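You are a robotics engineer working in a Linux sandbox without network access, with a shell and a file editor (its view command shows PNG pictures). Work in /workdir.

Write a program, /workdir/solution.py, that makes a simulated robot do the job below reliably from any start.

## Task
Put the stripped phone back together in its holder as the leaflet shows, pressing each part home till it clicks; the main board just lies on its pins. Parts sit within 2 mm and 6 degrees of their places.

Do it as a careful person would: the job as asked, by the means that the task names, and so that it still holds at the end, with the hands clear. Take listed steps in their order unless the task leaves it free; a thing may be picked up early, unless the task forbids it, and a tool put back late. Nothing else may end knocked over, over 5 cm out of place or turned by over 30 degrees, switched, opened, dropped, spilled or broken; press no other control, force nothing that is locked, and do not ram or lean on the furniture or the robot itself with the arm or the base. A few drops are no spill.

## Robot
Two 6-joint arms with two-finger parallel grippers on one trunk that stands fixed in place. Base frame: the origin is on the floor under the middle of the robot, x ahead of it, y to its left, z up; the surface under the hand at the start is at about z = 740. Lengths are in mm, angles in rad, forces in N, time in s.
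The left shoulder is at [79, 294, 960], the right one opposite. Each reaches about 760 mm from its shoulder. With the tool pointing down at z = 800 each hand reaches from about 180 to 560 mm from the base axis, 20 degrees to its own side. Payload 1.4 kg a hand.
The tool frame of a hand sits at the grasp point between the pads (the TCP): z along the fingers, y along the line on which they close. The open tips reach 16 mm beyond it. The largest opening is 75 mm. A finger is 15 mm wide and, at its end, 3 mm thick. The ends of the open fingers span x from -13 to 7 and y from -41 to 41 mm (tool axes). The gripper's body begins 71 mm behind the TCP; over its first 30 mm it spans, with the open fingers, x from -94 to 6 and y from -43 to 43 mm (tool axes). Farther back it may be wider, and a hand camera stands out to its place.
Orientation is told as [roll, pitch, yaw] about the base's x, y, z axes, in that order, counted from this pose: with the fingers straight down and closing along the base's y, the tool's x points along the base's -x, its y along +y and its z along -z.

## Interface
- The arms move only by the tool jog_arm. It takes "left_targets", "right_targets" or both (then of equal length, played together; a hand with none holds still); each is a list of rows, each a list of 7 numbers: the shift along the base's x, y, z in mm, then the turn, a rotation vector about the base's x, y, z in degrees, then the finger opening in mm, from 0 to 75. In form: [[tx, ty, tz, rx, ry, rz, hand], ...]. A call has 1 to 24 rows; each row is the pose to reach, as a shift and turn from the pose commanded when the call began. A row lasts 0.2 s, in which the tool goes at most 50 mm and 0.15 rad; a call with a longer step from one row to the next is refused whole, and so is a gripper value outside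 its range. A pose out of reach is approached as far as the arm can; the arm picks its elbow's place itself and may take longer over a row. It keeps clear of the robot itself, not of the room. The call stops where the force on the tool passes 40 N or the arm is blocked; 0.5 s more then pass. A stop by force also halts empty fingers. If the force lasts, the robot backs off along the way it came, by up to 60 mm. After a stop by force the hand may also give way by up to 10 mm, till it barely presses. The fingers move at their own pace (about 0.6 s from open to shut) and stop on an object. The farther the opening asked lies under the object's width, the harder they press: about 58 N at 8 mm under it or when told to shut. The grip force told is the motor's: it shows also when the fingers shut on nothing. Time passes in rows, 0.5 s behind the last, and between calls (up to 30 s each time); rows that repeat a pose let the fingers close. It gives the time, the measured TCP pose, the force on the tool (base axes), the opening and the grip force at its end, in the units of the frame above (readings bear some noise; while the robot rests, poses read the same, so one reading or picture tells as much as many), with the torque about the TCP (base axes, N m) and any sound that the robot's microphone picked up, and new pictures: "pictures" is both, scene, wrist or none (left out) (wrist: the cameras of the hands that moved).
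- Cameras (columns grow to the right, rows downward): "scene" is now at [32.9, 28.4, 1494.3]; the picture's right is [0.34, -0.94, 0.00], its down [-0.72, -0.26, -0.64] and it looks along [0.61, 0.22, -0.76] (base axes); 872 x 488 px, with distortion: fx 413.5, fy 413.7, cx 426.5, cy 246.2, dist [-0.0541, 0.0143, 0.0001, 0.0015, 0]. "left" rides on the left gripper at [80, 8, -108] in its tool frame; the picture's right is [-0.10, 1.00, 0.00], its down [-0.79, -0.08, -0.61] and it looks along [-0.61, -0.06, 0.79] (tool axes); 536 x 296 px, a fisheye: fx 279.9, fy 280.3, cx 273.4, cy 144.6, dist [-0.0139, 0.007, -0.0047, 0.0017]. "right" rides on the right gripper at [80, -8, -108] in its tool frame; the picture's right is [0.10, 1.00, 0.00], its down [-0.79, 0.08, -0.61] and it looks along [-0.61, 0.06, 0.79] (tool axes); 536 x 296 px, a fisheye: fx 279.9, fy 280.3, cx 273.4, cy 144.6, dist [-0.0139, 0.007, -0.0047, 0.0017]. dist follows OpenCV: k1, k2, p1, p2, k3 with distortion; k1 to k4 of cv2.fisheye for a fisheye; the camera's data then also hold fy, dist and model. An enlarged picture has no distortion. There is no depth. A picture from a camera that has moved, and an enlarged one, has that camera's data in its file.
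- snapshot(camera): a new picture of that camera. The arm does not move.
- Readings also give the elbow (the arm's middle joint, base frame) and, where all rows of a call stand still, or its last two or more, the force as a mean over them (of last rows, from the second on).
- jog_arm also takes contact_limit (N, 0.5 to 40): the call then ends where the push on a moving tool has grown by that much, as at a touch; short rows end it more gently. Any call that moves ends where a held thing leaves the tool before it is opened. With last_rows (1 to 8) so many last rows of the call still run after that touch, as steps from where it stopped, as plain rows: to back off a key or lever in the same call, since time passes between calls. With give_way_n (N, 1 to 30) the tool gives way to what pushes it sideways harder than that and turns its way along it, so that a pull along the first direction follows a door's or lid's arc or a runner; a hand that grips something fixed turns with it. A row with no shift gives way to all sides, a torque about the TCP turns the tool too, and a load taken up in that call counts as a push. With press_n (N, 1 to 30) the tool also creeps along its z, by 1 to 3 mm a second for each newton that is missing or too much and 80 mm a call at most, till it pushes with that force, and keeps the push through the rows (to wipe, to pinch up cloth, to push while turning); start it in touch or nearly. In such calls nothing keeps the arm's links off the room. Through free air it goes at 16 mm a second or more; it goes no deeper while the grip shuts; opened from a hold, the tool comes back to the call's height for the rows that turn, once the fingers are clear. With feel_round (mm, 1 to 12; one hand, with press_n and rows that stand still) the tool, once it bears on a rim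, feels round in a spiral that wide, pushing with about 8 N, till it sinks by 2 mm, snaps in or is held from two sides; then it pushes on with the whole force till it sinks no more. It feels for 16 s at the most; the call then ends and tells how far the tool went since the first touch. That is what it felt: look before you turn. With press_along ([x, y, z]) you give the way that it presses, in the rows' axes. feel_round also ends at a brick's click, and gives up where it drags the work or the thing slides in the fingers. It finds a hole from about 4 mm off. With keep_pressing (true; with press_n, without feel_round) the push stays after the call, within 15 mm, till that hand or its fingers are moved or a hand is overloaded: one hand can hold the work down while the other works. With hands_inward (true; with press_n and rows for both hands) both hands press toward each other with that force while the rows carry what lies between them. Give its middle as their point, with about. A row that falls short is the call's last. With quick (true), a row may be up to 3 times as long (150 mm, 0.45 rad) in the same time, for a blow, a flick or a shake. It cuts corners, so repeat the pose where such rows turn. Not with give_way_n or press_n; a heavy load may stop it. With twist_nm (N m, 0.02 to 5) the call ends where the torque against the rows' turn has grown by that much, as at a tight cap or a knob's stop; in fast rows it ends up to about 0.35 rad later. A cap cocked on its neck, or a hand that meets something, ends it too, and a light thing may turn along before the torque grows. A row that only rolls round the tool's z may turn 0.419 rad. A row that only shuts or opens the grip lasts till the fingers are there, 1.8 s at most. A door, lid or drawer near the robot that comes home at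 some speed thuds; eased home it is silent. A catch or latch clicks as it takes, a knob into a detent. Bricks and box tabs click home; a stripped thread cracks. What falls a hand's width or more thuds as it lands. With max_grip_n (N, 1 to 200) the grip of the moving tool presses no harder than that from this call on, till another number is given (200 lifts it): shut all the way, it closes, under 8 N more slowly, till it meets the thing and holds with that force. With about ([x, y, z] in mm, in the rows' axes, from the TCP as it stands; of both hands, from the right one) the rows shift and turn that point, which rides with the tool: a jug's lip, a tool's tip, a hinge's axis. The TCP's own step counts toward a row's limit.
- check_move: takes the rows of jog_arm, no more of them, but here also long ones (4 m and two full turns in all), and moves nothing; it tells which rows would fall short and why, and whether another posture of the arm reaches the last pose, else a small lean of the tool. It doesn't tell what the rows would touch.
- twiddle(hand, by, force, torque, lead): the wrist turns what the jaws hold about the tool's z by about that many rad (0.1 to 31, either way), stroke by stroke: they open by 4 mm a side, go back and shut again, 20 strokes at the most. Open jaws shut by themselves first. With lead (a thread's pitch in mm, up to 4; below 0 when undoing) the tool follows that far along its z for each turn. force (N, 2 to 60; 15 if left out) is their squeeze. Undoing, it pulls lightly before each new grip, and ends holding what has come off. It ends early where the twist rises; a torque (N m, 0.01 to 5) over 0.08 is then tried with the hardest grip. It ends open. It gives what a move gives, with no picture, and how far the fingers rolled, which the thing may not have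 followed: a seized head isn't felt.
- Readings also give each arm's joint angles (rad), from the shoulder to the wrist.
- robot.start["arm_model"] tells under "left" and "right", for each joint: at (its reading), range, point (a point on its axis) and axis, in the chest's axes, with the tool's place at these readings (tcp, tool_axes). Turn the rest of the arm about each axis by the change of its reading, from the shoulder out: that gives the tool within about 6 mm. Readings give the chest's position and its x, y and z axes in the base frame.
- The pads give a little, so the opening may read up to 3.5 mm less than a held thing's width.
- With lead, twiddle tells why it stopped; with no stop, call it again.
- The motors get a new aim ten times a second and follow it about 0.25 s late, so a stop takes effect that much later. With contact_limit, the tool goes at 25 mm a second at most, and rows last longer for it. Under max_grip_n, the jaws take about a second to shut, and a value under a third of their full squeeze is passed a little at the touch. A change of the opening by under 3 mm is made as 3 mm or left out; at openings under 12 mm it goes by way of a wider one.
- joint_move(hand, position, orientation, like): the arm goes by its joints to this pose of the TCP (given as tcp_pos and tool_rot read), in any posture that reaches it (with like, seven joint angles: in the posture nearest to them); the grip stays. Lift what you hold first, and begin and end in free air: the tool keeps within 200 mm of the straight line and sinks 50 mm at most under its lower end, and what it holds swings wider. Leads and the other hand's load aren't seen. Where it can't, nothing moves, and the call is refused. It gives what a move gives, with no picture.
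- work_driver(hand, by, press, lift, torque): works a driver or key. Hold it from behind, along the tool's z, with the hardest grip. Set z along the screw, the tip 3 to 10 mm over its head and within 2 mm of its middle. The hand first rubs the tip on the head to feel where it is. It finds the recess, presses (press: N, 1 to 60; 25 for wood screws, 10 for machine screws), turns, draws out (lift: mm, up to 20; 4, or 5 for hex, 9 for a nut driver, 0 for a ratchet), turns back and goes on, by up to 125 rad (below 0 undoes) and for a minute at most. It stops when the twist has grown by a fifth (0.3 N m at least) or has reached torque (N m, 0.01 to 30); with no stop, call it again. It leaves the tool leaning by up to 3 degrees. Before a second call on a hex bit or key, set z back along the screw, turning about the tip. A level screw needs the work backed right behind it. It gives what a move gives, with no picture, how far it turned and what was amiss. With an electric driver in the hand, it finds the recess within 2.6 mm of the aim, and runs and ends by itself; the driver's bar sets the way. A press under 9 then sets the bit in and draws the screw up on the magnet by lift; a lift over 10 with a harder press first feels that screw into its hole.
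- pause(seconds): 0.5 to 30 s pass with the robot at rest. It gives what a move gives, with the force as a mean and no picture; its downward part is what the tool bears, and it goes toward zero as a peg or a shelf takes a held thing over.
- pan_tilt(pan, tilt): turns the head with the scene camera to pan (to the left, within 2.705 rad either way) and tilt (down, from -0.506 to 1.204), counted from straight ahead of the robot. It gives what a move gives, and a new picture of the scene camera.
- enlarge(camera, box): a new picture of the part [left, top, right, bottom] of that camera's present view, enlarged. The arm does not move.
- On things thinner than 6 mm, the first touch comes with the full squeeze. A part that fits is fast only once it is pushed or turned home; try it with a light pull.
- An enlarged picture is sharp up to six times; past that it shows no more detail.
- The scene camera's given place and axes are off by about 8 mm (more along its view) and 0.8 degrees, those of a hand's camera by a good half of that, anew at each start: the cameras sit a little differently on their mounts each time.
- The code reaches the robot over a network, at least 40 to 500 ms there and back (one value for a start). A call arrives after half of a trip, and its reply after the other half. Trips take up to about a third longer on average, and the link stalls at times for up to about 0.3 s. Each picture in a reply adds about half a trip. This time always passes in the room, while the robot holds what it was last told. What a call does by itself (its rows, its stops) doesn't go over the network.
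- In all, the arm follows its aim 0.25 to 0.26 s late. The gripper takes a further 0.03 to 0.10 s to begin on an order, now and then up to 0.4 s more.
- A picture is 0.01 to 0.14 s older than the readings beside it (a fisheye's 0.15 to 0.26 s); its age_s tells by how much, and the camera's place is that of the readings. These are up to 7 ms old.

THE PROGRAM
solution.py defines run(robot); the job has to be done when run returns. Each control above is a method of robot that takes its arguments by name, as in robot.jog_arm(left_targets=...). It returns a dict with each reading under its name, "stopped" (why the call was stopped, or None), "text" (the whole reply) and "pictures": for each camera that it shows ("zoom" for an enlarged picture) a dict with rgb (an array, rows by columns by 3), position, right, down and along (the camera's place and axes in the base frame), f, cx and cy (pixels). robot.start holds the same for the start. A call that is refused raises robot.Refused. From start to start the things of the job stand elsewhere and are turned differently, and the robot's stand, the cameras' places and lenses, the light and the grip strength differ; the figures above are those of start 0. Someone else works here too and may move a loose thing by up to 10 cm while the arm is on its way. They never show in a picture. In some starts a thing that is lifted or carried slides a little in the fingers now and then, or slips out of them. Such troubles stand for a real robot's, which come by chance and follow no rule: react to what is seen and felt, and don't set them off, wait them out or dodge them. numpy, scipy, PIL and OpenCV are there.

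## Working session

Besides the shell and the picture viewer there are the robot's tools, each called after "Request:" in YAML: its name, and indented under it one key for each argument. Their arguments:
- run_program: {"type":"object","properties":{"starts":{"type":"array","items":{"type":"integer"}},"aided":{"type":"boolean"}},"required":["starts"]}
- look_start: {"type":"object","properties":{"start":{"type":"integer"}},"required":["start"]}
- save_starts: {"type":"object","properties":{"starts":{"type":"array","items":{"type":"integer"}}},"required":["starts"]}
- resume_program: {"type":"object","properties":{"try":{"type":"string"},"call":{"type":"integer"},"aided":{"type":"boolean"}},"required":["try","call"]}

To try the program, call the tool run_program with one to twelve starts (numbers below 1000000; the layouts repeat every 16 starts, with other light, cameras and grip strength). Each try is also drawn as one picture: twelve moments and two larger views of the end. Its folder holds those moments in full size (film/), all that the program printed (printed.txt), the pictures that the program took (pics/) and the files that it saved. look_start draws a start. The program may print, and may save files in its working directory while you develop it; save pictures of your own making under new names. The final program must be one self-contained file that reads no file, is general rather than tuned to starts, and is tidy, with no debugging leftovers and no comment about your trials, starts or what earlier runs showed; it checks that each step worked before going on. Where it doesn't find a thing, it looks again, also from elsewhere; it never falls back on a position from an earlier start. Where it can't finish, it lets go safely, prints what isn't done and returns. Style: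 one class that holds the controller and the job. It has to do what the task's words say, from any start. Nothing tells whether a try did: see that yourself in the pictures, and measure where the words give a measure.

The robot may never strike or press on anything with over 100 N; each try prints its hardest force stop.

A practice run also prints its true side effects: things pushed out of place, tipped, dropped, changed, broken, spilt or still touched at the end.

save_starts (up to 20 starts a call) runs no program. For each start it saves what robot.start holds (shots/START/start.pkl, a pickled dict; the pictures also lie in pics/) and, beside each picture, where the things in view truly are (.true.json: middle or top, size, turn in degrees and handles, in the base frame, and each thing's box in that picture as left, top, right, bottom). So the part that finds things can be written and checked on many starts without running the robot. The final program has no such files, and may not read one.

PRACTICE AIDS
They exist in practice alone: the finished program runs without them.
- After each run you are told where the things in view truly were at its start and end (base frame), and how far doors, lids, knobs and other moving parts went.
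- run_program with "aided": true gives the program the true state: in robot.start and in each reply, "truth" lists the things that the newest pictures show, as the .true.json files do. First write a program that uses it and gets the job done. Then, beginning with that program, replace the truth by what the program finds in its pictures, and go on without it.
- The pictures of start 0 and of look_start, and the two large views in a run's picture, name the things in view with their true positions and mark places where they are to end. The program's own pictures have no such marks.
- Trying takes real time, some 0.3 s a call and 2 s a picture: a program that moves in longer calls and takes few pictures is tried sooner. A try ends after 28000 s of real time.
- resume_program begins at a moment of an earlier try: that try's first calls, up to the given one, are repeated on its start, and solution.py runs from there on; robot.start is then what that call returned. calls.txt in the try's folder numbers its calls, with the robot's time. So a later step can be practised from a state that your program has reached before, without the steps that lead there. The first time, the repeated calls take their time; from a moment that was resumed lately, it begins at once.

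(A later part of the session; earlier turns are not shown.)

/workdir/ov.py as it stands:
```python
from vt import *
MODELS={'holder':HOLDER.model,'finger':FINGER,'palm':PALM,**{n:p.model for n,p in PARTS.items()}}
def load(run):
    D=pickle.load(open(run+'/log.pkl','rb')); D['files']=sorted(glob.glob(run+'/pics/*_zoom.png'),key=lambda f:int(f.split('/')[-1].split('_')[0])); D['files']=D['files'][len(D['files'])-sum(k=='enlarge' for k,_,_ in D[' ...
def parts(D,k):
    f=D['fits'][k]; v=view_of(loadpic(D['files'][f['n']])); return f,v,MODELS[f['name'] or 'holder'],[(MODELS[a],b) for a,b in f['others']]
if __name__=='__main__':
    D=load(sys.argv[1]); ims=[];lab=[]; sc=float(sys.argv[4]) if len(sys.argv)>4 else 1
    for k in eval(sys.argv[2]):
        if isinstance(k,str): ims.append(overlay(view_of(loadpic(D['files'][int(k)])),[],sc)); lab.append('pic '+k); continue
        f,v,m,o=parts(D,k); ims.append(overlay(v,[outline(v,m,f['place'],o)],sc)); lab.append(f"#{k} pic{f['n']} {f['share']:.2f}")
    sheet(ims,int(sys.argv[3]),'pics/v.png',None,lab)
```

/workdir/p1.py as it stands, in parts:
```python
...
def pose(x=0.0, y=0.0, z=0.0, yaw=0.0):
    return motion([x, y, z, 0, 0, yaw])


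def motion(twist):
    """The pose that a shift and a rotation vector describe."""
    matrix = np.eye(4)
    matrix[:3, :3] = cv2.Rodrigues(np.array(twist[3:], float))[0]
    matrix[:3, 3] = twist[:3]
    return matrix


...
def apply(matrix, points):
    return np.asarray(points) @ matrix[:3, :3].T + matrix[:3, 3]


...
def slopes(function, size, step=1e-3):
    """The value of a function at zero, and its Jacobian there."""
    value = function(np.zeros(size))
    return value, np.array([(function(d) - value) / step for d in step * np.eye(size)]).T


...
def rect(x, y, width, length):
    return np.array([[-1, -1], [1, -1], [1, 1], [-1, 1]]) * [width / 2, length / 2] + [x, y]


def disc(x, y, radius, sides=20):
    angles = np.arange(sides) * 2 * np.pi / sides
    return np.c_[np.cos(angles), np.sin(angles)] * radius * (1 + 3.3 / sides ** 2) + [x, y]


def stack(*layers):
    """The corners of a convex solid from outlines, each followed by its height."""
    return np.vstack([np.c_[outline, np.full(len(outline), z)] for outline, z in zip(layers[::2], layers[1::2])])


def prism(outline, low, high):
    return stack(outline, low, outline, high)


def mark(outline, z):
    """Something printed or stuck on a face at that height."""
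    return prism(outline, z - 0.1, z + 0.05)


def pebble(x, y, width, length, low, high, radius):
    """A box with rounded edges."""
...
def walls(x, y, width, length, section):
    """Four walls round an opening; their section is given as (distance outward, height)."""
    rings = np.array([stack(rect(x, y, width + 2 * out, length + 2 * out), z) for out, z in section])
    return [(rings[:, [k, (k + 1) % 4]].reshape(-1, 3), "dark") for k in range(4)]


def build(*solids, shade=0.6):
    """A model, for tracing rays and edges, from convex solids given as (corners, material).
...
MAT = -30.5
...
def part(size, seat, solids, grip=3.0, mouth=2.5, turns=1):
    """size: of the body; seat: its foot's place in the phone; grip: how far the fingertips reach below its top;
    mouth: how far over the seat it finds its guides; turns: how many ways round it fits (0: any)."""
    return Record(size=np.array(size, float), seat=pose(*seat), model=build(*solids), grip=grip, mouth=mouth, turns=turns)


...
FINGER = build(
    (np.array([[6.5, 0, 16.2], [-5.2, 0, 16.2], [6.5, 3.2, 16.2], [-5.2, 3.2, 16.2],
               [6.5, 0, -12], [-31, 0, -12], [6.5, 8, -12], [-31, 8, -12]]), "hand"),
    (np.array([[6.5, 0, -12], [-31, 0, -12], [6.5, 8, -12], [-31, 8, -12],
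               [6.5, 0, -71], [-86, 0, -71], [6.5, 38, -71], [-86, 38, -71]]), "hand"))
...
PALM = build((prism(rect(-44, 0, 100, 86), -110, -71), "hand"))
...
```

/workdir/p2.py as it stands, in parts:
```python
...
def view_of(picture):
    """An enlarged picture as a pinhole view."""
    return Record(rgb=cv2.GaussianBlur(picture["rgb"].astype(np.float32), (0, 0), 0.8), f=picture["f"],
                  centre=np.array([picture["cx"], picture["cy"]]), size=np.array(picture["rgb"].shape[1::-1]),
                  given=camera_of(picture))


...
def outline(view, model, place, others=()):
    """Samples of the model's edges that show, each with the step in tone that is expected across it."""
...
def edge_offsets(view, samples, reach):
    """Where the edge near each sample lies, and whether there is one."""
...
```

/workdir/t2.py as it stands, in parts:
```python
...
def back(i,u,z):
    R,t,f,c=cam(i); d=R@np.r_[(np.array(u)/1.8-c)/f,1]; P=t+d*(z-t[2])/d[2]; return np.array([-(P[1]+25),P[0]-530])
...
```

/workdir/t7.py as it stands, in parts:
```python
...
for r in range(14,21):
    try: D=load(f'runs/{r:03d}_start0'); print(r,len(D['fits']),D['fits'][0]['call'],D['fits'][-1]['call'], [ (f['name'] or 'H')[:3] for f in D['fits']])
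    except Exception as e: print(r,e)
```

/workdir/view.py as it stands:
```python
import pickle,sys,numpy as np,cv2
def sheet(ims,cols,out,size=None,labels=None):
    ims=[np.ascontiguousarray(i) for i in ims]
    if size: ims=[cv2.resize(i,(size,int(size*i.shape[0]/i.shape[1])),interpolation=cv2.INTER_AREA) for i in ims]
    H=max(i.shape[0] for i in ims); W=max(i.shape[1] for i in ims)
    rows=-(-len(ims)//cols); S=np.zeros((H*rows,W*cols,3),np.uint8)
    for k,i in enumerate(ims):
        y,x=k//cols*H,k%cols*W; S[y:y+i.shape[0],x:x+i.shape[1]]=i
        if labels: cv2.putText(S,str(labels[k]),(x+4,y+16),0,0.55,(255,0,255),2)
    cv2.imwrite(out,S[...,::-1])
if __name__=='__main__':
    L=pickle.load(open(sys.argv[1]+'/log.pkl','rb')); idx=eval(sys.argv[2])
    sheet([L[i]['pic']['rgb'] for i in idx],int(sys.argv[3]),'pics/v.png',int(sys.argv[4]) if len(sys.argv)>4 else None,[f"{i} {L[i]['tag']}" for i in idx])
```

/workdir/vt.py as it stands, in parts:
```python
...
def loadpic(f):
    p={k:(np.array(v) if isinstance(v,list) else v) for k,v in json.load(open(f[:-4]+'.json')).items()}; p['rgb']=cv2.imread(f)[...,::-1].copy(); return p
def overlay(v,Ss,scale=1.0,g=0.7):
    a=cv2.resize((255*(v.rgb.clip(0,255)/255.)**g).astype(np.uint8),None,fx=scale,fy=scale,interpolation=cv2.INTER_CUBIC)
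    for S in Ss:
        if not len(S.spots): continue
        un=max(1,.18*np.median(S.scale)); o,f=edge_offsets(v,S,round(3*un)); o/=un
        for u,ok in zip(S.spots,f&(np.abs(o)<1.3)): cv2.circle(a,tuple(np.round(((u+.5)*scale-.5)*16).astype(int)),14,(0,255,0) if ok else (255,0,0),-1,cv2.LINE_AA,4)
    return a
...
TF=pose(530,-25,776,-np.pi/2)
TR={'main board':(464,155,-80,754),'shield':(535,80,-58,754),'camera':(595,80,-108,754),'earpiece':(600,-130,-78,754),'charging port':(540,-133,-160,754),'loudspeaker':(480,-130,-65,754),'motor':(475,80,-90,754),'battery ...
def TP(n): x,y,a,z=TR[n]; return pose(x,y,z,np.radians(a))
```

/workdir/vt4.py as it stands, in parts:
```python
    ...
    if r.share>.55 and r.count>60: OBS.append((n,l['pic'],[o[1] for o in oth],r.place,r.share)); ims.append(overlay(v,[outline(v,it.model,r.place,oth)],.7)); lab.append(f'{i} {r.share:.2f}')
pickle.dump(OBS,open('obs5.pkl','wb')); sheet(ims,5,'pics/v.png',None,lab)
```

```bash
cd /workdir && cat > tpl0.txt <<'E'
PARTS = {
    "camera": part((18, 16, 6), («-15», «51.35», 0), [
        (pebble(0, 0, 18, 16, 0, 6, «0.5»), "metal"), (prism(disc(0, «cy=2», «5.1»), 6, «ch=7.5»), "dark"),
        (mark(disc(0, «cy=2», «2.35»), «ch=7.5»), "blue"), (mark(rect(0, «-6.1», «12.2», «sw=3.2»), «sh=6.2»), "strip")]),
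    "earpiece": part((20, 11, 6), («13», «53.85», 0), [
        (pebble(0, 0, 20, 11, 0, 6, «0.5»), "white"), (mark(rect(0, «2.2», «14», «3.5»), «6.05»), "dark"),
        (mark(rect(0, «-3.5», «12.2», «sw=3.2»), «sh=6.2»), "strip")]),
    "charging port": part((16, 15, 6), (0, «-52», 0), [
        (pebble(0, 0, 16, 15, 0, 6, «0.5»), "blue"), (prism(rect(0, «-3.3», «8», «7.4»), 6, «6.3»), "metal"),
        (mark(rect(0, «5.4», «12.2», «sw=3.2»), «sh=6.2»), "strip")]),
    "loudspeaker": part((14, 17, 6), («17.5», «-51», 0), [
        (pebble(0, 0, 14, 17, 0, 6, «0.5»), "dark"), (mark(rect(0, «ly=-1.75», «10», «9.5»), «lh=6.1»), "white"),
        (mark(rect(0, «ly=-1.75», «7.6», «7.1»), «lh=6.1» + 0.05), "grey"), (mark(rect(0, «6.4», «10.2», «sw=3.2»), «sh=6.2»), "strip")]),
    "motor": part((12, 12, 6), («-17.5», «-52», 0), [
        (stack(disc(0, 0, 6), 0, disc(0, 0, 6), «5.6», disc(0, 0, «5.6»), 6), "gold"), (mark(disc(0, 0, «4.2»), «6.05»), "dark")], turns=0),
    "main board": part((48, 22, 1.6), (0, «by=28.5», «bz=2.4»), [
        (prism(rect(0, 0, 48, 22), 0, 1.6), "green"),
        (stack(rect(0, 0, «bw=27», «bl=15»), 1.6, rect(0, 0, «bw=27», «bl=15»), «3», rect(0, 0, «25», «13»), 4), "dark"),
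        (mark(rect(«-20», «-4», «6», «10»), 1.6), "white"), (mark(disc(-20, 6, «hr=1.9», 12), 1.6), "grey"),
        (mark(disc(20, -3, «hr=1.9», 12), 1.6), "grey")], grip=2.6, mouth=4.2),
    "shield": part((30, 18, 4), (0, «by=28.5», «bz=2.4» + 1.6), [(pebble(0, 0, 30, 18, 0, 4, «0.5»), "metal")], grip=2.8, mouth=2, turns=2),
    "battery": part((44, 52, 7), (0, «-12.85», 0), [
        (pebble(0, 0, 44, 52, 0, 7, «0.7»), "dark"), (mark(rect(0, «19», «42», «3.2»), «bh=7.05»), "yellow"),
        (mark(rect(0, «23.4», «20.2», «sw=3.2»), «sh=6.2» + 1), "strip"), (mark(rect(«-6.3», «-19», «21», «6.2»), «bh=7.05»), "white")], grip=3.5),
    "back cover": part((58, 128, 10), (0, 0, 0), [
        (pebble(0, 0, 58, 128, 0, 10, «2»), "orange"),
        (prism(rect(0, -64, «8.6», 0.2), «2.5», «5.3»), "dark"),
        *[(mark(disc(«16.5» + x, «-53» + y, «0.65», 6), 10), "grey") for x in (-3, 0, 3) for y in (-3, 0, 3)],
        (mark(disc(«-15», «53», «7»), «10.05»), "dark"), (mark(disc(«-2», «53», «2», 12), 10), "white")], grip=6.5),
}

HOLDER = Record(size=np.array([100.0, 164, 0]), turns=1, model=build(
    (pebble(0, 0, «100», «164», MAT, «hb=-18», «2»), "dark"),
    (pebble(0, 0, «58», «128», «-6», -0.05, «1.5»), "dark"),
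    (prism(rect(0, 0, «iw=52», «il=124»), -4, 0), "metal"),
    *[(pebble(0, way * «70.25», «31.5», «11.9», «hb=-18», «-1.8», «0.6»), "metal") for way in (-1, 1)],
    *[(mark(disc(x * «9», y * «73», «1», 6), «-0.6»), "dark") for x in (-1, 1) for y in (-1, 1)],
    *walls(0, 0, «iw=52», «il=124», [(0, 0), (0, «rh=2.8»), («1», «rh=2.8»), («ro=2», «0.8»), («ro=2», 0)]),
    *[wall for name in ("camera", "earpiece", "charging port", "loudspeaker", "motor", "battery")
      for wall in walls(*PARTS[name].seat[:2, 3], *PARTS[name].size[:2] + «0.6», [(0, 0), (0, «1.8»), («0.9», «wh=2.9»), («wo=1.15», «wh=2.9»), («wo=1.15», 0)])],
    *[(mark(rect(*PARTS[name].seat[:2, 3] + [0, y], width, «3.25»), «0.05»), "strip") for name, y, width in [
        ("camera", «-5.55», «14.2»), ("earpiece", «-3.05», «16.2»), ("battery", «23.65», «20.2»), ("charging port", «5.1», «12.2»), ("loudspeaker", «6.1», «10.2»)]],
    (prism(rect(0, «28.5», «pw=12», «pw=12»), 0, «2.2»), "pink"),
    *[(prism(rect(x * «20.6», «29.1», «6.9», «18.6»), 0, «bz=2.4»), "steel") for x in (-1, 1)],
    *[(stack(disc(x, «by=28.5» + y, «pr=1.3», 8), 2.4, disc(x, «by=28.5» + y, «pr=1.3», 8), «5.4», disc(x, «by=28.5» + y, 0.4, 8), «7.6»), "steel")
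      for x, y in ((-20, 6), (20, -3))], shade=0))
E
cat > ba.py <<'E'
import re, os
from ov import *
import vt
G=vt.__dict__
def parse(txt):
    names={}; vals=[]; 
    def sub(m):
        s=m.group(1); lab,v=s.split('=') if '=' in s else (f'_{len(vals)}',s)
        if lab not in names: names[lab]=len(vals); vals.append(float(v))
        return f'θ[{names[lab]}]'
    return re.sub('«(.*?)»',sub,txt),np.array(vals),names
def fill(txt,th,mark=True):
    names={}; n=[0]
    def sub(m):
        s=m.group(1); lab=s.split('=')[0] if '=' in s else None
        if lab is None or lab not in names: k=n[0]; n[0]+=1; names[lab]=k
        else: k=names[lab]
        v=f'{th[k]:.2f}'.rstrip('0').rstrip('.')
        return (f'«{lab}={v}»' if lab else f'«{v}»') if mark else v
    return re.sub('«(.*?)»',sub,txt)
def make(src,th):
    g=dict(G); g['θ']=th; exec(src,g)
    M={n:p.model for n,p in g['PARTS'].items()}; M['holder']=g['HOLDER'].model; M['finger']=FINGER; M['palm']=PALM
    return M,{n:p.seat for n,p in g['PARTS'].items()}
SNAP={'earpiece':66,'charging port':121,'camera':164,'motor':197,'loudspeaker':235,'main board':266,'shield':308,'battery':344}
def gather():
    O=[]
    for n,f,fg,pl,sh in pickle.load(open('obs.pkl','rb')):
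        O.append(dict(name='holder' if n=='frame' else n,view=view_of(loadpic(f)),others=[('finger',p) for p in fg],place=pl,seated=[],tag=f[5:15]+f[-13:-9]))
    for n,p,fg,pl,sh in pickle.load(open('obs5.pkl','rb')):
        if n=='back cover' and sh<0.85: continue
        O.append(dict(name=n,view=view_of(p),others=[('finger',p) for p in fg],place=pl,seated=[],tag='o5'))
    for r in (11,14,15,16,18):
        D=load(f'runs/{r:03d}_start0')
        for k,f in enumerate(D['fits']):
            name=f['name'] or 'holder'; seated=[n for n,c in SNAP.items() if c<=f['call']] if r>11 else []
            v=view_of(loadpic(D['files'][f['n']]))
            if f['share']<0.6 or name in seated or f['place'][2,3]>400: continue
            if name=='holder': O.append(dict(name=name,view=v,others=[o for o in f['others'] if o[0] not in seated],place=f['place'],seated=seated,tag=f'{r}#{k}'))
            else: O.append(dict(name=name,view=v,others=f['others'],place=f['place'],seated=[],tag=f'{r}#{k}'))
    return O
if __name__=='__main__':
    txt=open(sys.argv[1]).read(); src,th,names=parse(txt); th0=parse(open('tpl0.txt').read())[1] if len(sys.argv)<5 else th.copy()
    O=gather()
    if os.path.exists('ba_poses.pkl'):
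        P=pickle.load(open('ba_poses.pkl','rb'))
        if len(P)==len(O):
            for o,p in zip(O,P): o['place']=p
    SN=list(SNAP); off=np.zeros((len(SN),4)); n=len(th); N=n+off.size
    for it in range(int(sys.argv[3])):
        M,S=make(src,th); dE={k:np.zeros((n,*m.edges.shape)) for k,m in M.items()}; dS={k:np.zeros((n,3)) for k in S}
        for j in range(n):
            t=th.copy(); t[j]+=1e-3; M2,S2=make(src,t)
            for k in M:
                if M2[k].edges.shape==M[k].edges.shape and np.abs(M2[k].edges-M[k].edges).max()<0.05: dE[k][j]=(M2[k].edges-M[k].edges)/1e-3
                elif it==0: print('topology',j,k)
            for k in S: dS[k][j]=(S2[k][:3,3]-S[k][:3,3])/1e-3
        H=np.diag(np.r_[np.full(n,1/0.5**2),np.tile([1/0.2**2,1/0.2**2,1/0.15**2,1/0.01**2],len(SN))]); b=H@np.r_[th0-th,-off.ravel()]; back=[]; stat={}
        for o in O:
            v=o['view']; items=[(o['name'],np.eye(4))]+[(k,S[k]@pose(*off[SN.index(k)])) for k in o['seated']]
            oth=[(M[a],p) for a,p in o['others']]; A=[];J=[];R=[];F=[];W=[];U=[]
            for k,rel in items:
                s=outline(v,M[k],o['place']@rel,oth+[(M[a],o['place']@p) for a,p in items if a!=k])
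                if len(s.edge)<4: continue
                unit=max(1,0.18*np.median(s.scale)); reach=round(unit*(4.5 if it==0 else 3)); r,f=edge_offsets(v,s,reach)
                pull=s.slopes[:,:3]@rel[:3,:3].T; pts=apply(rel,s.points)
                e=M[k].edges[s.edge]; sh=norm(s.points-e[:,0],axis=1)/norm(e[:,1]-e[:,0],axis=1)
                d=dE[k][:,s.edge,0]*(1-sh)[None,:,None]+dE[k][:,s.edge,1]*sh[None,:,None]
                Jk=np.zeros((len(r),N)); Jk[:,:n]=np.einsum('jsk,sk->sj',d,s.slopes[:,:3])
                if k!=o['name']: Jk[:,:n]+=pull@dS[k].T; i=n+4*SN.index(k); Jk[:,i:i+4]=s.slopes[:,[0,1,2,5]]
                A.append(np.c_[pull,np.cross(pts,pull),-np.tanh(3*s.step[:,0])*~s.unsure]); J.append(Jk); R.append(r); F.append(f); U.append(np.full(len(r),unit))
                W.append(1/(0.25+np.bincount(s.edge)[s.edge]*((0.04*s.scale)**2+0.02)))
            if not A: back.append(None); continue
            A,J,R,F,W,U=map(np.concatenate,(A,J,R,F,W,U)); pr=np.diag([1/4]*3+[1/0.03**2]*3+[4.]); c=np.zeros(7)
            for wd in (1,.6,.4,.4):
                w=F*W/(1+((R-A@c)/(wd*3*U))**2)**2; I=A.T*w@A+pr; c=solve(I,A.T@(w*R))
            B=A.T*w@J; K=solve(I,B); H+=J.T*w@J-B.T@K; b+=J.T@(w*R)-B.T@c; back.append((c,K))
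            ok=F&(np.abs(R-A@c)<1.2*U); stat.setdefault(o['name'],[]).append((ok.mean(),np.sqrt(np.mean(((R-A@c)/U)[ok]**2)))); o['share']=ok.mean()
        d=solve(H,b); th=th+d[:n]; off+=d[n:].reshape(-1,4)
        for o,x in zip(O,back):
            if x is not None: o['place']=o['place']@motion((x[0]-x[1]@d)[:6])
        print(it,np.abs(d).max().round(2),{k:tuple(np.mean(v,0).round(3).tolist()) for k,v in stat.items()},flush=True)
    sd=np.sqrt(np.diag(inv(H)))[:n]
    open(sys.argv[2],'w').write(fill(txt,th)); pickle.dump([o['place'] for o in O],open('ba_poses.pkl','wb'))
    print(fill(txt,th,False)); print('unsure',[(j,round(th[j],2),round(sd[j],2)) for j in range(n) if sd[j]>0.1]); print(dict(zip(SN,off.round(2).tolist())))
    print([(k,o['name'],o['tag'],round(o.get('share',0),2)) for k,o in enumerate(O) if o.get('share',0)<0.7])
E
rm -f ba_poses.pkl; time python3 ba.py tpl0.txt tpl1.txt 4
```

```text
0 1.23 {'motor': (0.947, 0.263), 'main board': (0.923, 0.409), 'back cover': (0.791, 0.506), 'shield': (0.886, 0.3), 'camera': (0.84, 0.459), 'loudspeaker': (0.888, 0.301), 'charging port': (0.913, 0.462), 'battery': (0.893, 0.305), 'holder': (0.718, 0.492), 'earpiece': (0.846, 0.295)}
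1 0.42 {'motor': (0.922, 0.288), 'main board': (0.935, 0.318), 'back cover': (0.87, 0.348), 'shield': (0.904, 0.293), 'camera': (0.872, 0.415), 'loudspeaker': (0.892, 0.274), 'charging port': (0.908, 0.428), 'battery': (0.898, 0.267), 'holder': (0.801, 0.395), 'earpiece': (0.858, 0.259)}
2 0.35 {'motor': (0.956, 0.273), 'main board': (0.945, 0.315), 'back cover': (0.857, 0.327), 'shield': (0.906, 0.303), 'camera': (0.857, 0.416), 'loudspeaker': (0.892, 0.281), 'charging port': (0.913, 0.421), 'battery': (0.902, 0.263), 'holder': (0.831, 0.395), 'earpiece': (0.848, 0.258)}
3 0.35 {'motor': (0.931, 0.301), 'main board': (0.942, 0.304), 'back cover': (0.864, 0.332), 'shield': (0.902, 0.29), 'camera': (0.849, 0.419), 'loudspeaker': (0.891, 0.276), 'charging port': (0.895, 0.428), 'battery': (0.9, 0.259), 'holder': (0.835, 0.389), 'earpiece': (0.795, 0.27)}
PARTS = {
    "camera": part((18, 16, 6), (-14.97, 51.22, 0), [
        (pebble(0, 0, 18, 16, 0, 6, 0.52), "metal"), (prism(disc(0, 2.14, 4.99), 6, 7.37), "dark"),
        (mark(disc(0, 2.14, 2.28), 7.37), "blue"), (mark(rect(0, -5.9, 12.16, 3.32), 6.01), "strip")]),
    "earpiece": part((20, 11, 6), (12.96, 53.76, 0), [
        (pebble(0, 0, 20, 11, 0, 6, 0.5), "white"), (mark(rect(0, 2.2, 14, 3.5), 6.05), "dark"),
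        (mark(rect(0, -3.5, 12.08, 3.32), 6.01), "strip")]),
    "charging port": part((16, 15, 6), (0, -51.58, 0), [
        (pebble(0, 0, 16, 15, 0, 6, 0.51), "blue"), (prism(rect(0, -3.3, 8, 7.4), 6, 6.3), "metal"),
        (mark(rect(0, 5.38, 12.14, 3.32), 6.01), "strip")]),
    "loudspeaker": part((14, 17, 6), (17.4, -50.59, 0), [
        (pebble(0, 0, 14, 17, 0, 6, 0.46), "dark"), (mark(rect(0, -1.76, 10.03, 9.61), 6.26), "white"),
        (mark(rect(0, -1.76, 7.59, 7.08), 6.26 + 0.05), "grey"), (mark(rect(0, 6.41, 10.19, 3.32), 6.01), "strip")]),
    "motor": part((12, 12, 6), (-17.36, -51.64, 0), [
        (stack(disc(0, 0, 6), 0, disc(0, 0, 6), 5.39, disc(0, 0, 5.33), 6), "gold"), (mark(disc(0, 0, 4.2), 6.05), "dark")], turns=0),
    "main board": part((48, 22, 1.6), (0, 28.37, 2.53), [
        (prism(rect(0, 0, 48, 22), 0, 1.6), "green"),
        (stack(rect(0, 0, 26.93, 14.87), 1.6, rect(0, 0, 26.93, 14.87), 2.97, rect(0, 0, 25.2, 12.3), 4), "dark"),
        (mark(rect(-20.08, -3.94, 6.08, 10.14), 1.6), "white"), (mark(disc(-20, 6, 1.7, 12), 1.6), "grey"),
        (mark(disc(20, -3, 1.7, 12), 1.6), "grey")], grip=2.6, mouth=4.2),
    "shield": part((30, 18, 4), (0, 28.37, 2.53 + 1.6), [(pebble(0, 0, 30, 18, 0, 4, 0.7), "metal")], grip=2.8, mouth=2, turns=2),
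    "battery": part((44, 52, 7), (0, -12.71, 0), [
        (pebble(0, 0, 44, 52, 0, 7, 0.69), "dark"), (mark(rect(0, 18.96, 42.12, 3.2), 7), "yellow"),
        (mark(rect(0, 23.35, 20.13, 3.32), 6.01 + 1), "strip"), (mark(rect(-6.35, -19, 21, 6.21), 7), "white")], grip=3.5),
    "back cover": part((58, 128, 10), (0, 0, 0), [
        (pebble(0, 0, 58, 128, 0, 10, 1.49), "orange"),
        (prism(rect(0, -64, 8.76, 0.2), 2.5, 5.3), "dark"),
        *[(mark(disc(16.93 + x, -52.68 + y, 0.61, 6), 10), "grey") for x in (-3, 0, 3) for y in (-3, 0, 3)],
        (mark(disc(-15.1, 52.68, 7.03), 9.98), "dark"), (mark(disc(-2.07, 52.71, 1.91, 12), 10), "white")], grip=6.5),
}

HOLDER = Record(size=np.array([100.0, 164, 0]), turns=1, model=build(
    (pebble(0, 0, 100.98, 163.97, MAT, -16, 3.83), "dark"),
    (pebble(0, 0, 58.2, 127.3, -6, -0.05, 1.17), "dark"),
    (prism(rect(0, 0, 51.53, 123.55), -4, 0), "metal"),
    *[(pebble(0, way * 69.82, 31.13, 11.56, -16, -1.4, 0.11), "metal") for way in (-1, 1)],
    *[(mark(disc(x * 8.83, y * 72.35, 1.39, 6), -0.68), "dark") for x in (-1, 1) for y in (-1, 1)],
    *walls(0, 0, 51.53, 123.55, [(0, 0), (0, 2.67), (1.16, 2.67), (2.22, 0.23), (2.22, 0)]),
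    *[wall for name in ("camera", "earpiece", "charging port", "loudspeaker", "motor", "battery")
      for wall in walls(*PARTS[name].seat[:2, 3], *PARTS[name].size[:2] + 0.48, [(0, 0), (0, 2.26), (0.51, 2.86), (1.13, 2.86), (1.13, 0)])],
    *[(mark(rect(*PARTS[name].seat[:2, 3] + [0, y], width, 3.23), 0.12), "strip") for name, y, width in [
        ("camera", -5.57, 14.17), ("earpiece", -3.26, 16.3), ("battery", 23.59, 20.02), ("charging port", 4.97, 12.11), ("loudspeaker", 6.01, 10.07)]],
    (prism(rect(0, 28.23, 11.98, 11.98), 0, 2.43), "pink"),
    *[(prism(rect(x * 20.46, 28.93, 6.92, 18.52), 0, 2.53), "steel") for x in (-1, 1)],
    *[(stack(disc(x, 28.37 + y, 1.27, 8), 2.4, disc(x, 28.37 + y, 1.27, 8), 5.49, disc(x, 28.37 + y, 0.4, 8), 7.47), "steel")
      for x, y in ((-20, 6), (20, -3))], shade=0))

unsure [(14, np.float64(2.2), np.float64(0.5)), (15, np.float64(14.0), np.float64(0.5)), (16, np.float64(3.5), np.float64(0.5)), (17, np.float64(6.05), np.float64(0.5)), (22, np.float64(-3.3), np.float64(0.5)), (23, np.float64(8.0), np.float64(0.5)), (24, np.float64(7.4), np.float64(0.5)), (25, np.float64(6.3), np.float64(0.5)), (42, np.float64(5.33), np.float64(0.11)), (43, np.float64(4.2), np.float64(0.5)), (44, np.float64(6.05), np.float64(0.5)), (50, np.float64(25.2), np.float64(0.35)), (51, np.float64(12.3), np.float64(0.17)), (72, np.float64(2.5), np.float64(0.5)), (73, np.float64(5.3), np.float64(0.5)), (85, np.float64(163.97), np.float64(0.1)), (89, np.float64(127.3), np.float64(0.25)), (90, np.float64(-6.0), np.float64(0.5)), (106, np.float64(0.23), np.float64(0.13)), (117, np.float64(16.3), np.float64(0.15)), (128, np.float64(28.93), np.float64(0.27)), (130, np.float64(18.52), np.float64(0.45))]
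{'earpiece': [0.06, 0.16, 0.21, -0.02], 'charging port': [0.06, -0.09, 0.42, -0.0], 'camera': [-0.09, 0.22, 0.12, 0.0], 'motor': [-0.03, -0.09, 0.15, 0.0], 'loudspeaker': [0.1, -0.1, -0.03, -0.0], 'main board': [0.28, 0.36, -0.02, -0.0], 'shield': [0.24, 0.15, 0.11, 0.01], 'battery': [0.07, 0.04, 0.14, -0.0]}
[(99, 'back cover', 'o5', np.float64(0.63)), (111, 'holder', '15#0', np.float64(0.64)), (112, 'holder', '15#2', np.float64(0.68)), (118, 'charging port', '15#9', np.float64(0.69)), (136, 'holder', '16#20', np.float64(0.69)), (159, 'holder', '18#14', np.float64(0.63)), (167, 'battery', '18#24', np.float64(0.7)), (169, 'battery', '18#26', np.float64(0.65)), (171, 'battery', '18#28', np.float64(0.56)), (177, 'back cover', '18#35', np.float64(0.66)), (179, 'back cover', '18#37', np.float64(0.69))]
real	0m39.014s
user	1m0.228s
sys	0m1.495s
```

```bash
cd /workdir && cat > bv.py <<'E'
from ba import *
src,th,names=parse(open(sys.argv[1]).read()); M,S=make(src,th); O=gather()
for o,p in zip(O,pickle.load(open('ba_poses.pkl','rb'))): o['place']=p
if len(sys.argv)<3: print([(k,o['name'][:4],o['tag'][-7:]) for k,o in enumerate(O)]); sys.exit()
ims=[];lab=[]
for k in eval(sys.argv[2]):
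    o=O[k]; v=o['view']; items=[(o['name'],np.eye(4))]+[(n,S[n]) for n in o['seated']]; oth=[(M[a],p) for a,p in o['others']]
    ims.append(overlay(v,[outline(v,M[n],o['place']@rel,oth+[(M[a],o['place']@p) for a,p in items if a!=n]) for n,rel in items],float(sys.argv[4]))); lab.append(f"{k} {o['tag']}")
sheet(ims,int(sys.argv[3]),'pics/v.png',None,lab)
E
python3 bv.py tpl1.txt
```

```text
[(0, 'moto', 'rt0/020'), (1, 'main', 'rt0/022'), (2, 'back', 'rt0/025'), (3, 'shie', 'rt0/027'), (4, 'moto', 'rt0/031'), (5, 'main', 'rt0/033'), (6, 'back', 'rt0/036'), (7, 'came', 'rt0/038'), (8, 'shie', 'rt0/040'), (9, 'loud', 'rt0/057'), (10, 'char', 'rt0/059'), (11, 'batt', 'rt0/062'), (12, 'hold', 'rt0/064'), (13, 'loud', 'rt0/068'), (14, 'char', 'rt0/070'), (15, 'earp', 'rt0/073'), (16, 'batt', 'rt0/075'), (17, 'moto', 'rt1/021'), (18, 'main', 'rt1/023'), (19, 'back', 'rt1/026'), (20, 'shie', 'rt1/028'), (21, 'moto', 'rt1/032'), (22, 'main', 'rt1/035'), (23, 'back', 'rt1/037'), (24, 'came', 'rt1/040'), (25, 'shie', 'rt1/042'), (26, 'loud', 'rt1/059'), (27, 'char', 'rt1/061'), (28, 'batt', 'rt1/064'), (29, 'hold', 'rt1/066'), (30, 'loud', 'rt1/070'), (31, 'char', 'rt1/073'), (32, 'earp', 'rt1/075'), (33, 'batt', 'rt1/078'), (34, 'moto', 'rt2/021'), (35, 'main', 'rt2/023'), (36, 'back', 'rt2/026'), (37, 'shie', 'rt2/028'), (38, 'moto', 'rt2/032'), (39, 'main', 'rt2/035'), (40, 'back', 'rt2/037'), (41, 'came', 'rt2/040'), (42, 'shie', 'rt2/042'), (43, 'loud', 'rt2/059'), (44, 'char', 'rt2/062'), (45, 'batt', 'rt2/064'), (46, 'hold', 'rt2/067'), (47, 'loud', 'rt2/071'), (48, 'char', 'rt2/074'), (49, 'earp', 'rt2/076'), (50, 'batt', 'rt2/079'), (51, 'moto', 'rt3/020'), (52, 'main', 'rt3/022'), (53, 'back', 'rt3/025'), (54, 'shie', 'rt3/027'), (55, 'moto', 'rt3/031'), (56, 'main', 'rt3/033'),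 (57, 'back', 'rt3/036'), (58, 'came', 'rt3/038'), (59, 'shie', 'rt3/040'), (60, 'loud', 'rt3/057'), (61, 'char', 'rt3/059'), (62, 'batt', 'rt3/061'), (63, 'hold', 'rt3/064'), (64, 'loud', 'rt3/068'), (65, 'char', 'rt3/070'), (66, 'earp', 'rt3/073'), (67, 'batt', 'rt3/075'), (68, 'moto', 'rt4/020'), (69, 'main', 'rt4/022'), (70, 'back', 'rt4/025'), (71, 'shie', 'rt4/027'), (72, 'moto', 'rt4/031'), (73, 'main', 'rt4/033'), (74, 'back', 'rt4/036'), (75, 'came', 'rt4/039'), (76, 'shie', 'rt4/041'), (77, 'loud', 'rt4/058'), (78, 'char', 'rt4/060'), (79, 'batt', 'rt4/063'), (80, 'hold', 'rt4/065'), (81, 'loud', 'rt4/069'), (82, 'char', 'rt4/072'), (83, 'earp', 'rt4/074'), (84, 'batt', 'rt4/077'), (85, 'loud', 'o5'), (86, 'char', 'o5'), (87, 'earp', 'o5'), (88, 'batt', 'o5'), (89, 'batt', 'o5'), (90, 'batt', 'o5'), (91, 'loud', 'o5'), (92, 'earp', 'o5'), (93, 'moto', 'o5'), (94, 'shie', 'o5'), (95, 'came', 'o5'), (96, 'moto', 'o5'), (97, 'shie', 'o5'), (98, 'came', 'o5'), (99, 'back', 'o5'), (100, 'hold', '11#1'), (101, 'hold', '11#2'), (102, 'hold', '11#3'), (103, 'hold', '11#4'), (104, 'hold', '11#5'), (105, 'hold', '11#6'), (106, 'earp', '11#7'), (107, 'earp', '14#0'), (108, 'hold', '14#2'), (109, 'hold', '14#3'), (110, 'hold', '14#4'), (111, 'hold', '15#0'), (112, 'hold', '15#2'), (113, 'char', '15#4'), (114, 'char', '15#5'), (115, 'hold', '15#6'), (116, 'hold', '15#7'), (117, 'hold', '15#8'), (118, 'char', '15#9'), (119, 'hold', '15#10'), (120, 'came', '16#0'), (121, 'hold', '16#1'), (122, 'came', '16#2'), (123, 'hold', '16#3'), (124, 'hold', '16#5'), (125, 'came', '16#6'), (126, 'hold', '16#7'), (127, 'hold', '16#9'), (128, 'moto', '16#11'), (129, 'hold', '16#12'), (130, 'moto', '16#13'), (131, 'moto', '16#15'), (132, 'hold', '16#16'), (133, 'moto', '16#17'), (134, 'hold',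 '16#18'), (135, 'moto', '16#19'), (136, 'hold', '16#20'), (137, 'loud', '16#22'), (138, 'hold', '16#23'), (139, 'loud', '16#24'), (140, 'hold', '16#25'), (141, 'loud', '16#26'), (142, 'hold', '16#27'), (143, 'loud', '16#28'), (144, 'hold', '16#29'), (145, 'loud', '16#30'), (146, 'hold', '16#31'), (147, 'main', '16#33'), (148, 'main', '18#0'), (149, 'hold', '18#1'), (150, 'main', '18#2'), (151, 'hold', '18#3'), (152, 'main', '18#4'), (153, 'hold', '18#5'), (154, 'main', '18#6'), (155, 'hold', '18#7'), (156, 'shie', '18#9'), (157, 'hold', '18#10'), (158, 'hold', '18#12'), (159, 'hold', '18#14'), (160, 'hold', '18#16'), (161, 'shie', '18#17'), (162, 'hold', '18#18'), (163, 'batt', '18#20'), (164, 'hold', '18#21'), (165, 'batt', '18#22'), (166, 'hold', '18#23'), (167, 'batt', '18#24'), (168, 'hold', '18#25'), (169, 'batt', '18#26'), (170, 'hold', '18#27'), (171, 'batt', '18#28'), (172, 'hold', '18#29'), (173, 'back', '18#31'), (174, 'hold', '18#32'), (175, 'back', '18#33'), (176, 'hold', '18#34'), (177, 'back', '18#35'), (178, 'hold', '18#36'), (179, 'back', '18#37'), (180, 'hold', '18#38'), (181, 'back', '18#39')]
```

```bash
cd /workdir && python3 bv.py tpl1.txt "[100,101,102,105,92,86,177,178,159,171,136,111]" 4 0.9
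```

```text
(no output)
```

View /workdir/pics/v.png

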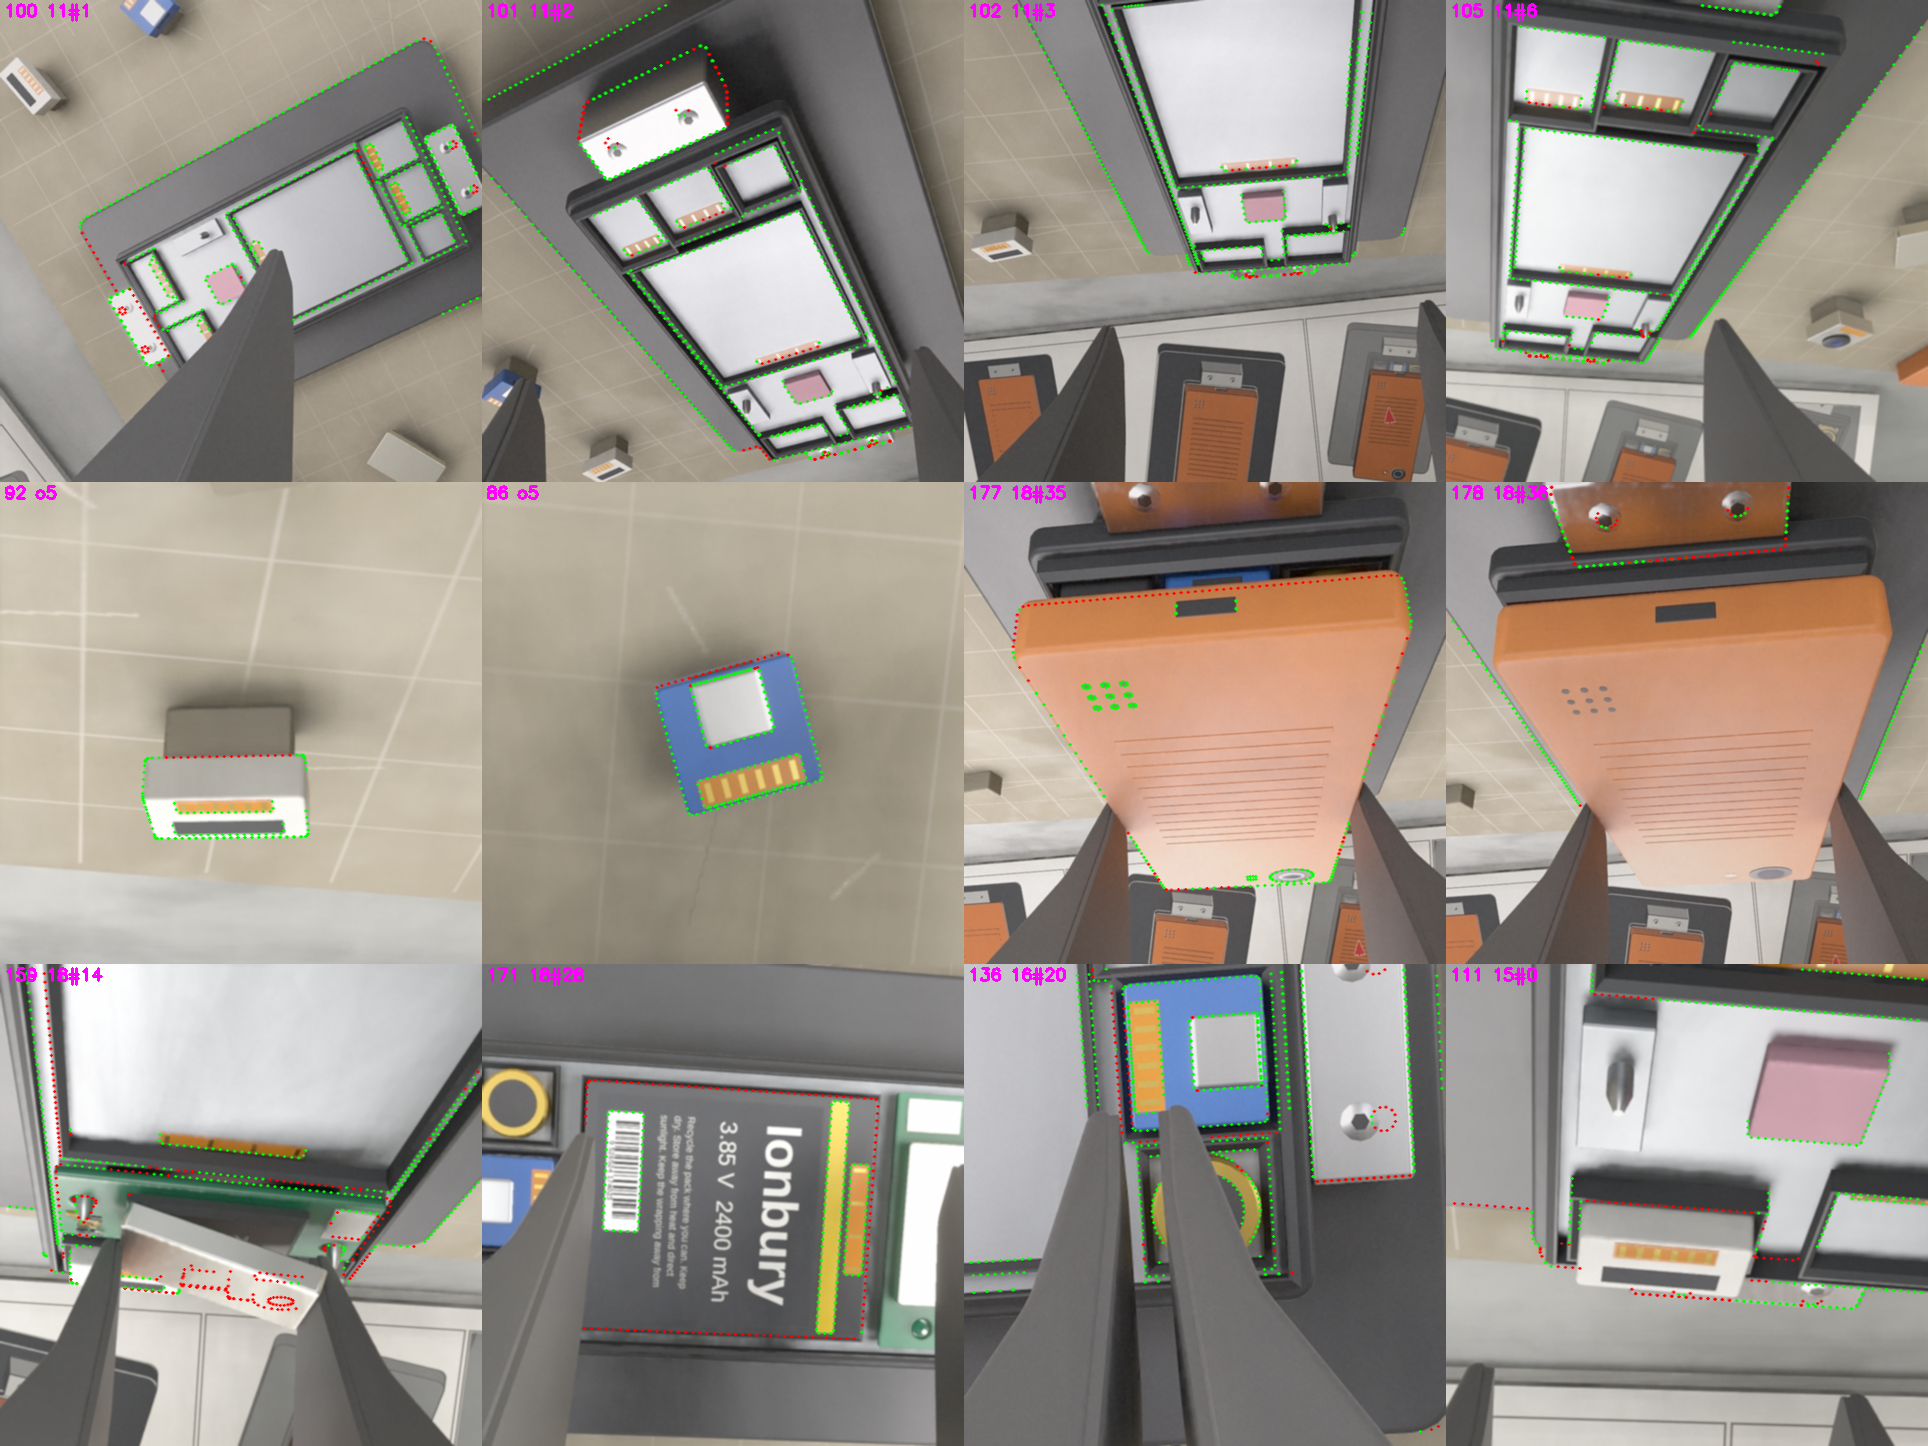

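```bash
cd /workdir && cat > t8.py <<'E'
from ba import *
src,th,names=parse(open('tpl0.txt').read()); M,S=make(src,th); O=gather()
for k in (92,86,93):
    o=O[k]; m=M[o['name']]; s=outline(o['view'],m,o['place']); print(o['name'],len(m.edges),len(m.planes),np.bincount(m.owners),np.bincount(m.owners[s.edge]))
t=th.copy(); t[14]+=1e-3; M2,_=make(src,t); print(np.abs(M2['earpiece'].edges-M['earpiece'].edges).max()); print(src[300:700])
print(M['earpiece'].edges[M['earpiece'].owners==1])
E
python3 t8.py
```

```text
earpiece 140 74 [132   4   4] [121  19  18]
charging port 148 74 [132  12   4] [103  76  38]
motor 120 64 [100  20] [40 40]
0.0009999999999998899
θ[11], θ[12], 0), [
        (pebble(0, 0, 20, 11, 0, 6, θ[13]), "white"), (mark(rect(0, θ[14], θ[15], θ[16]), θ[17]), "dark"),
        (mark(rect(0, θ[18], θ[19], θ[9]), θ[10]), "strip")]),
    "charging port": part((16, 15, 6), (0, θ[20], 0), [
        (pebble(0, 0, 16, 15, 0, 6, θ[21]), "blue"), (prism(rect(0, θ[22], θ[23], θ[24]), 6, θ[25]), "metal"),
        (mark(rect(0, θ[26], θ[27], θ[9]), 
[[[-7.    0.45  6.1 ]
  [ 7.    0.45  6.1 ]]

 [[-7.    0.45  6.1 ]
  [-7.    3.95  6.1 ]]

 [[ 7.    0.45  6.1 ]
  [ 7.    3.95  6.1 ]]

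 [[ 7.    3.95  6.1 ]
  [-7.    3.95  6.1 ]]]
```

```bash
cd /workdir && cat > t8.py <<'E'
from ba import *
src,th,names=parse(open('tpl0.txt').read()); M,S=make(src,th); O=gather()
for k in (92,86,93):
    o=O[k]; m=M[o['name']]; s=outline(o['view'],m,o['place']); print(o['name'],len(m.edges),len(m.planes),np.bincount(m.owners),np.bincount(m.owners[s.edge]))
    r,f=edge_offsets(o['view'],s,3); w=m.owners[s.edge]==1; print(r[w],f[w],s.spots[w][:4])
    print(m.edges[s.edge[w]][:3])
E
python3 t8.py; grep -n "edges.append\|owners" p1.py
```

```text
earpiece 140 74 [132   4   4] [121  19  18]
[-0.64 -0.74  0.5   0.47  0.33  0.17  0.12  0.01  0.03  0.13  0.12  0.11  0.06  0.07  0.16  0.09 -0.02 -0.12 -0.11] [ True  True  True  True  True  True  True  True  True  True  True  True  True  True  True  True  True  True  True] [[314.24 379.52]
 [315.29 386.42]
 [193.01 381.13]
 [195.12 387.95]]
[[[-7.    0.45  6.1 ]
  [-7.    3.95  6.1 ]]

 [[-7.    0.45  6.1 ]
  [-7.    3.95  6.1 ]]

 [[ 7.    0.45  6.1 ]
  [ 7.    3.95  6.1 ]]]
charging port 148 74 [132  12   4] [103  76  38]
[-4.16  0.1   0.15  0.07  0.16  0.11  0.07  0.15  0.04 -2.86  0.53 -0.09 -0.08 -0.06 -0.07 -0.05 -0.04 -0.03  0.42 -1.76  0.29 -0.26 -0.59 -0.17 -0.4  -0.28 -0.99 -1.04 -1.59 -0.58 -0.63 -0.62 -0.63
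 -0.61 -0.63 -0.58 -0.56 -0.89 -3.72  0.31  0.26  0.27  0.33  0.25  0.25  0.28  0.21 -2.71  0.81  0.15  0.13  0.14  0.14  0.19  0.16  0.17  0.82 -1.68  0.33 -0.08 -0.4  -0.18 -0.41 -0.17 -1.04 -1.12
 -1.79 -0.67 -0.75 -0.76 -0.8  -0.83 -0.88 -0.84 -0.85 -1.2 ] [False  True  True  True  True  True  True  True  True  True  True  True  True  True  True  True  True  True  True  True  True  True  True  True  True  True  True  True  True  True  True  True  True
  True  True  True  True  True False  True  True  True  True  True  True  True  True  True  True  True  True  True  True  True  True  True  True  True  True  True  True  True  True  True  True  True
  True  True  True  True  True  True  True  True  True  True] [[302.58 205.58]
 [295.01 207.63]
 [287.44 209.68]
 [279.86 211.73]]
[[[-4. -7.  6.]
  [ 4. -7.  6.]]

 [[-4. -7.  6.]
  [ 4. -7.  6.]]

 [[-4. -7.  6.]
  [ 4. -7.  6.]]]
motor 120 64 [100  20] [40 40]
[ 2.12  2.1  -2.15 -2.17  2.11  2.01  1.88  1.89  1.76  1.58  1.49  1.65  1.46  1.48  1.68  1.55  1.54  1.68  1.72  1.67  1.8   1.65  1.76  1.71  1.84  1.63  1.53  1.65  1.54  1.49  1.54  1.5   1.54
  1.68  1.74  1.77  1.83  2.01  2.04  2.03] [ True  True  True  True  True  True  True  True  True  True  True  True  True  True  True  True  True  True  True  True  True  True  True  True  True  True  True  True  True  True  True  True  True
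  True  True  True  True  True  True  True] [[351.41 257.64]
 [345.4  259.06]
 [357.51 257.17]
 [363.69 257.64]]
[[[ 4.23  0.    6.1 ]
  [ 4.03  1.31  6.1 ]]

 [[ 4.23  0.    6.1 ]
  [ 4.03  1.31  6.1 ]]

 [[ 4.23  0.    6.1 ]
  [ 4.03 -1.31  6.1 ]]]
114:    planes, edges, owners, feet = [], [], [], []
124:        edges.append(ends)
125:        owners += [index] * len(ends)
127:    return Record(planes=np.vstack(planes).astype(np.float32), edges=np.vstack(edges), owners=np.array(owners),
```

```bash
cd /workdir && cat > t8.py <<'E'
from ba import *
src,th,names=parse(open('tpl0.txt').read()); M,S=make(src,th); O=gather()
for k in (92,86,93):
    o=O[k]; m=M[o['name']]; s=outline(o['view'],m,o['place'],[(M[a],p) for a,p in o['others']]); print(o['name'],np.bincount(m.owners[s.edge]))
for j in (14,15,22,43,26):
    t=th.copy(); t[j]+=1e-3; M2,_=make(src,t); print(j,{k:np.abs(M2[k].edges-M[k].edges).max() for k in M if np.abs(M2[k].edges-M[k].edges).max()>0})
E
python3 t8.py
```

```text
earpiece [121  19  18]
charging port [103  76  38]
motor [40 40]
14 {'earpiece': np.float64(0.0009999999999998899)}
15 {'earpiece': np.float64(0.0004999999999997229)}
22 {'charging port': np.float64(0.0009999999999998899)}
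43 {'motor': np.float64(0.001008250000000821)}
26 {'charging port': np.float64(0.0010000000000012221)}
```

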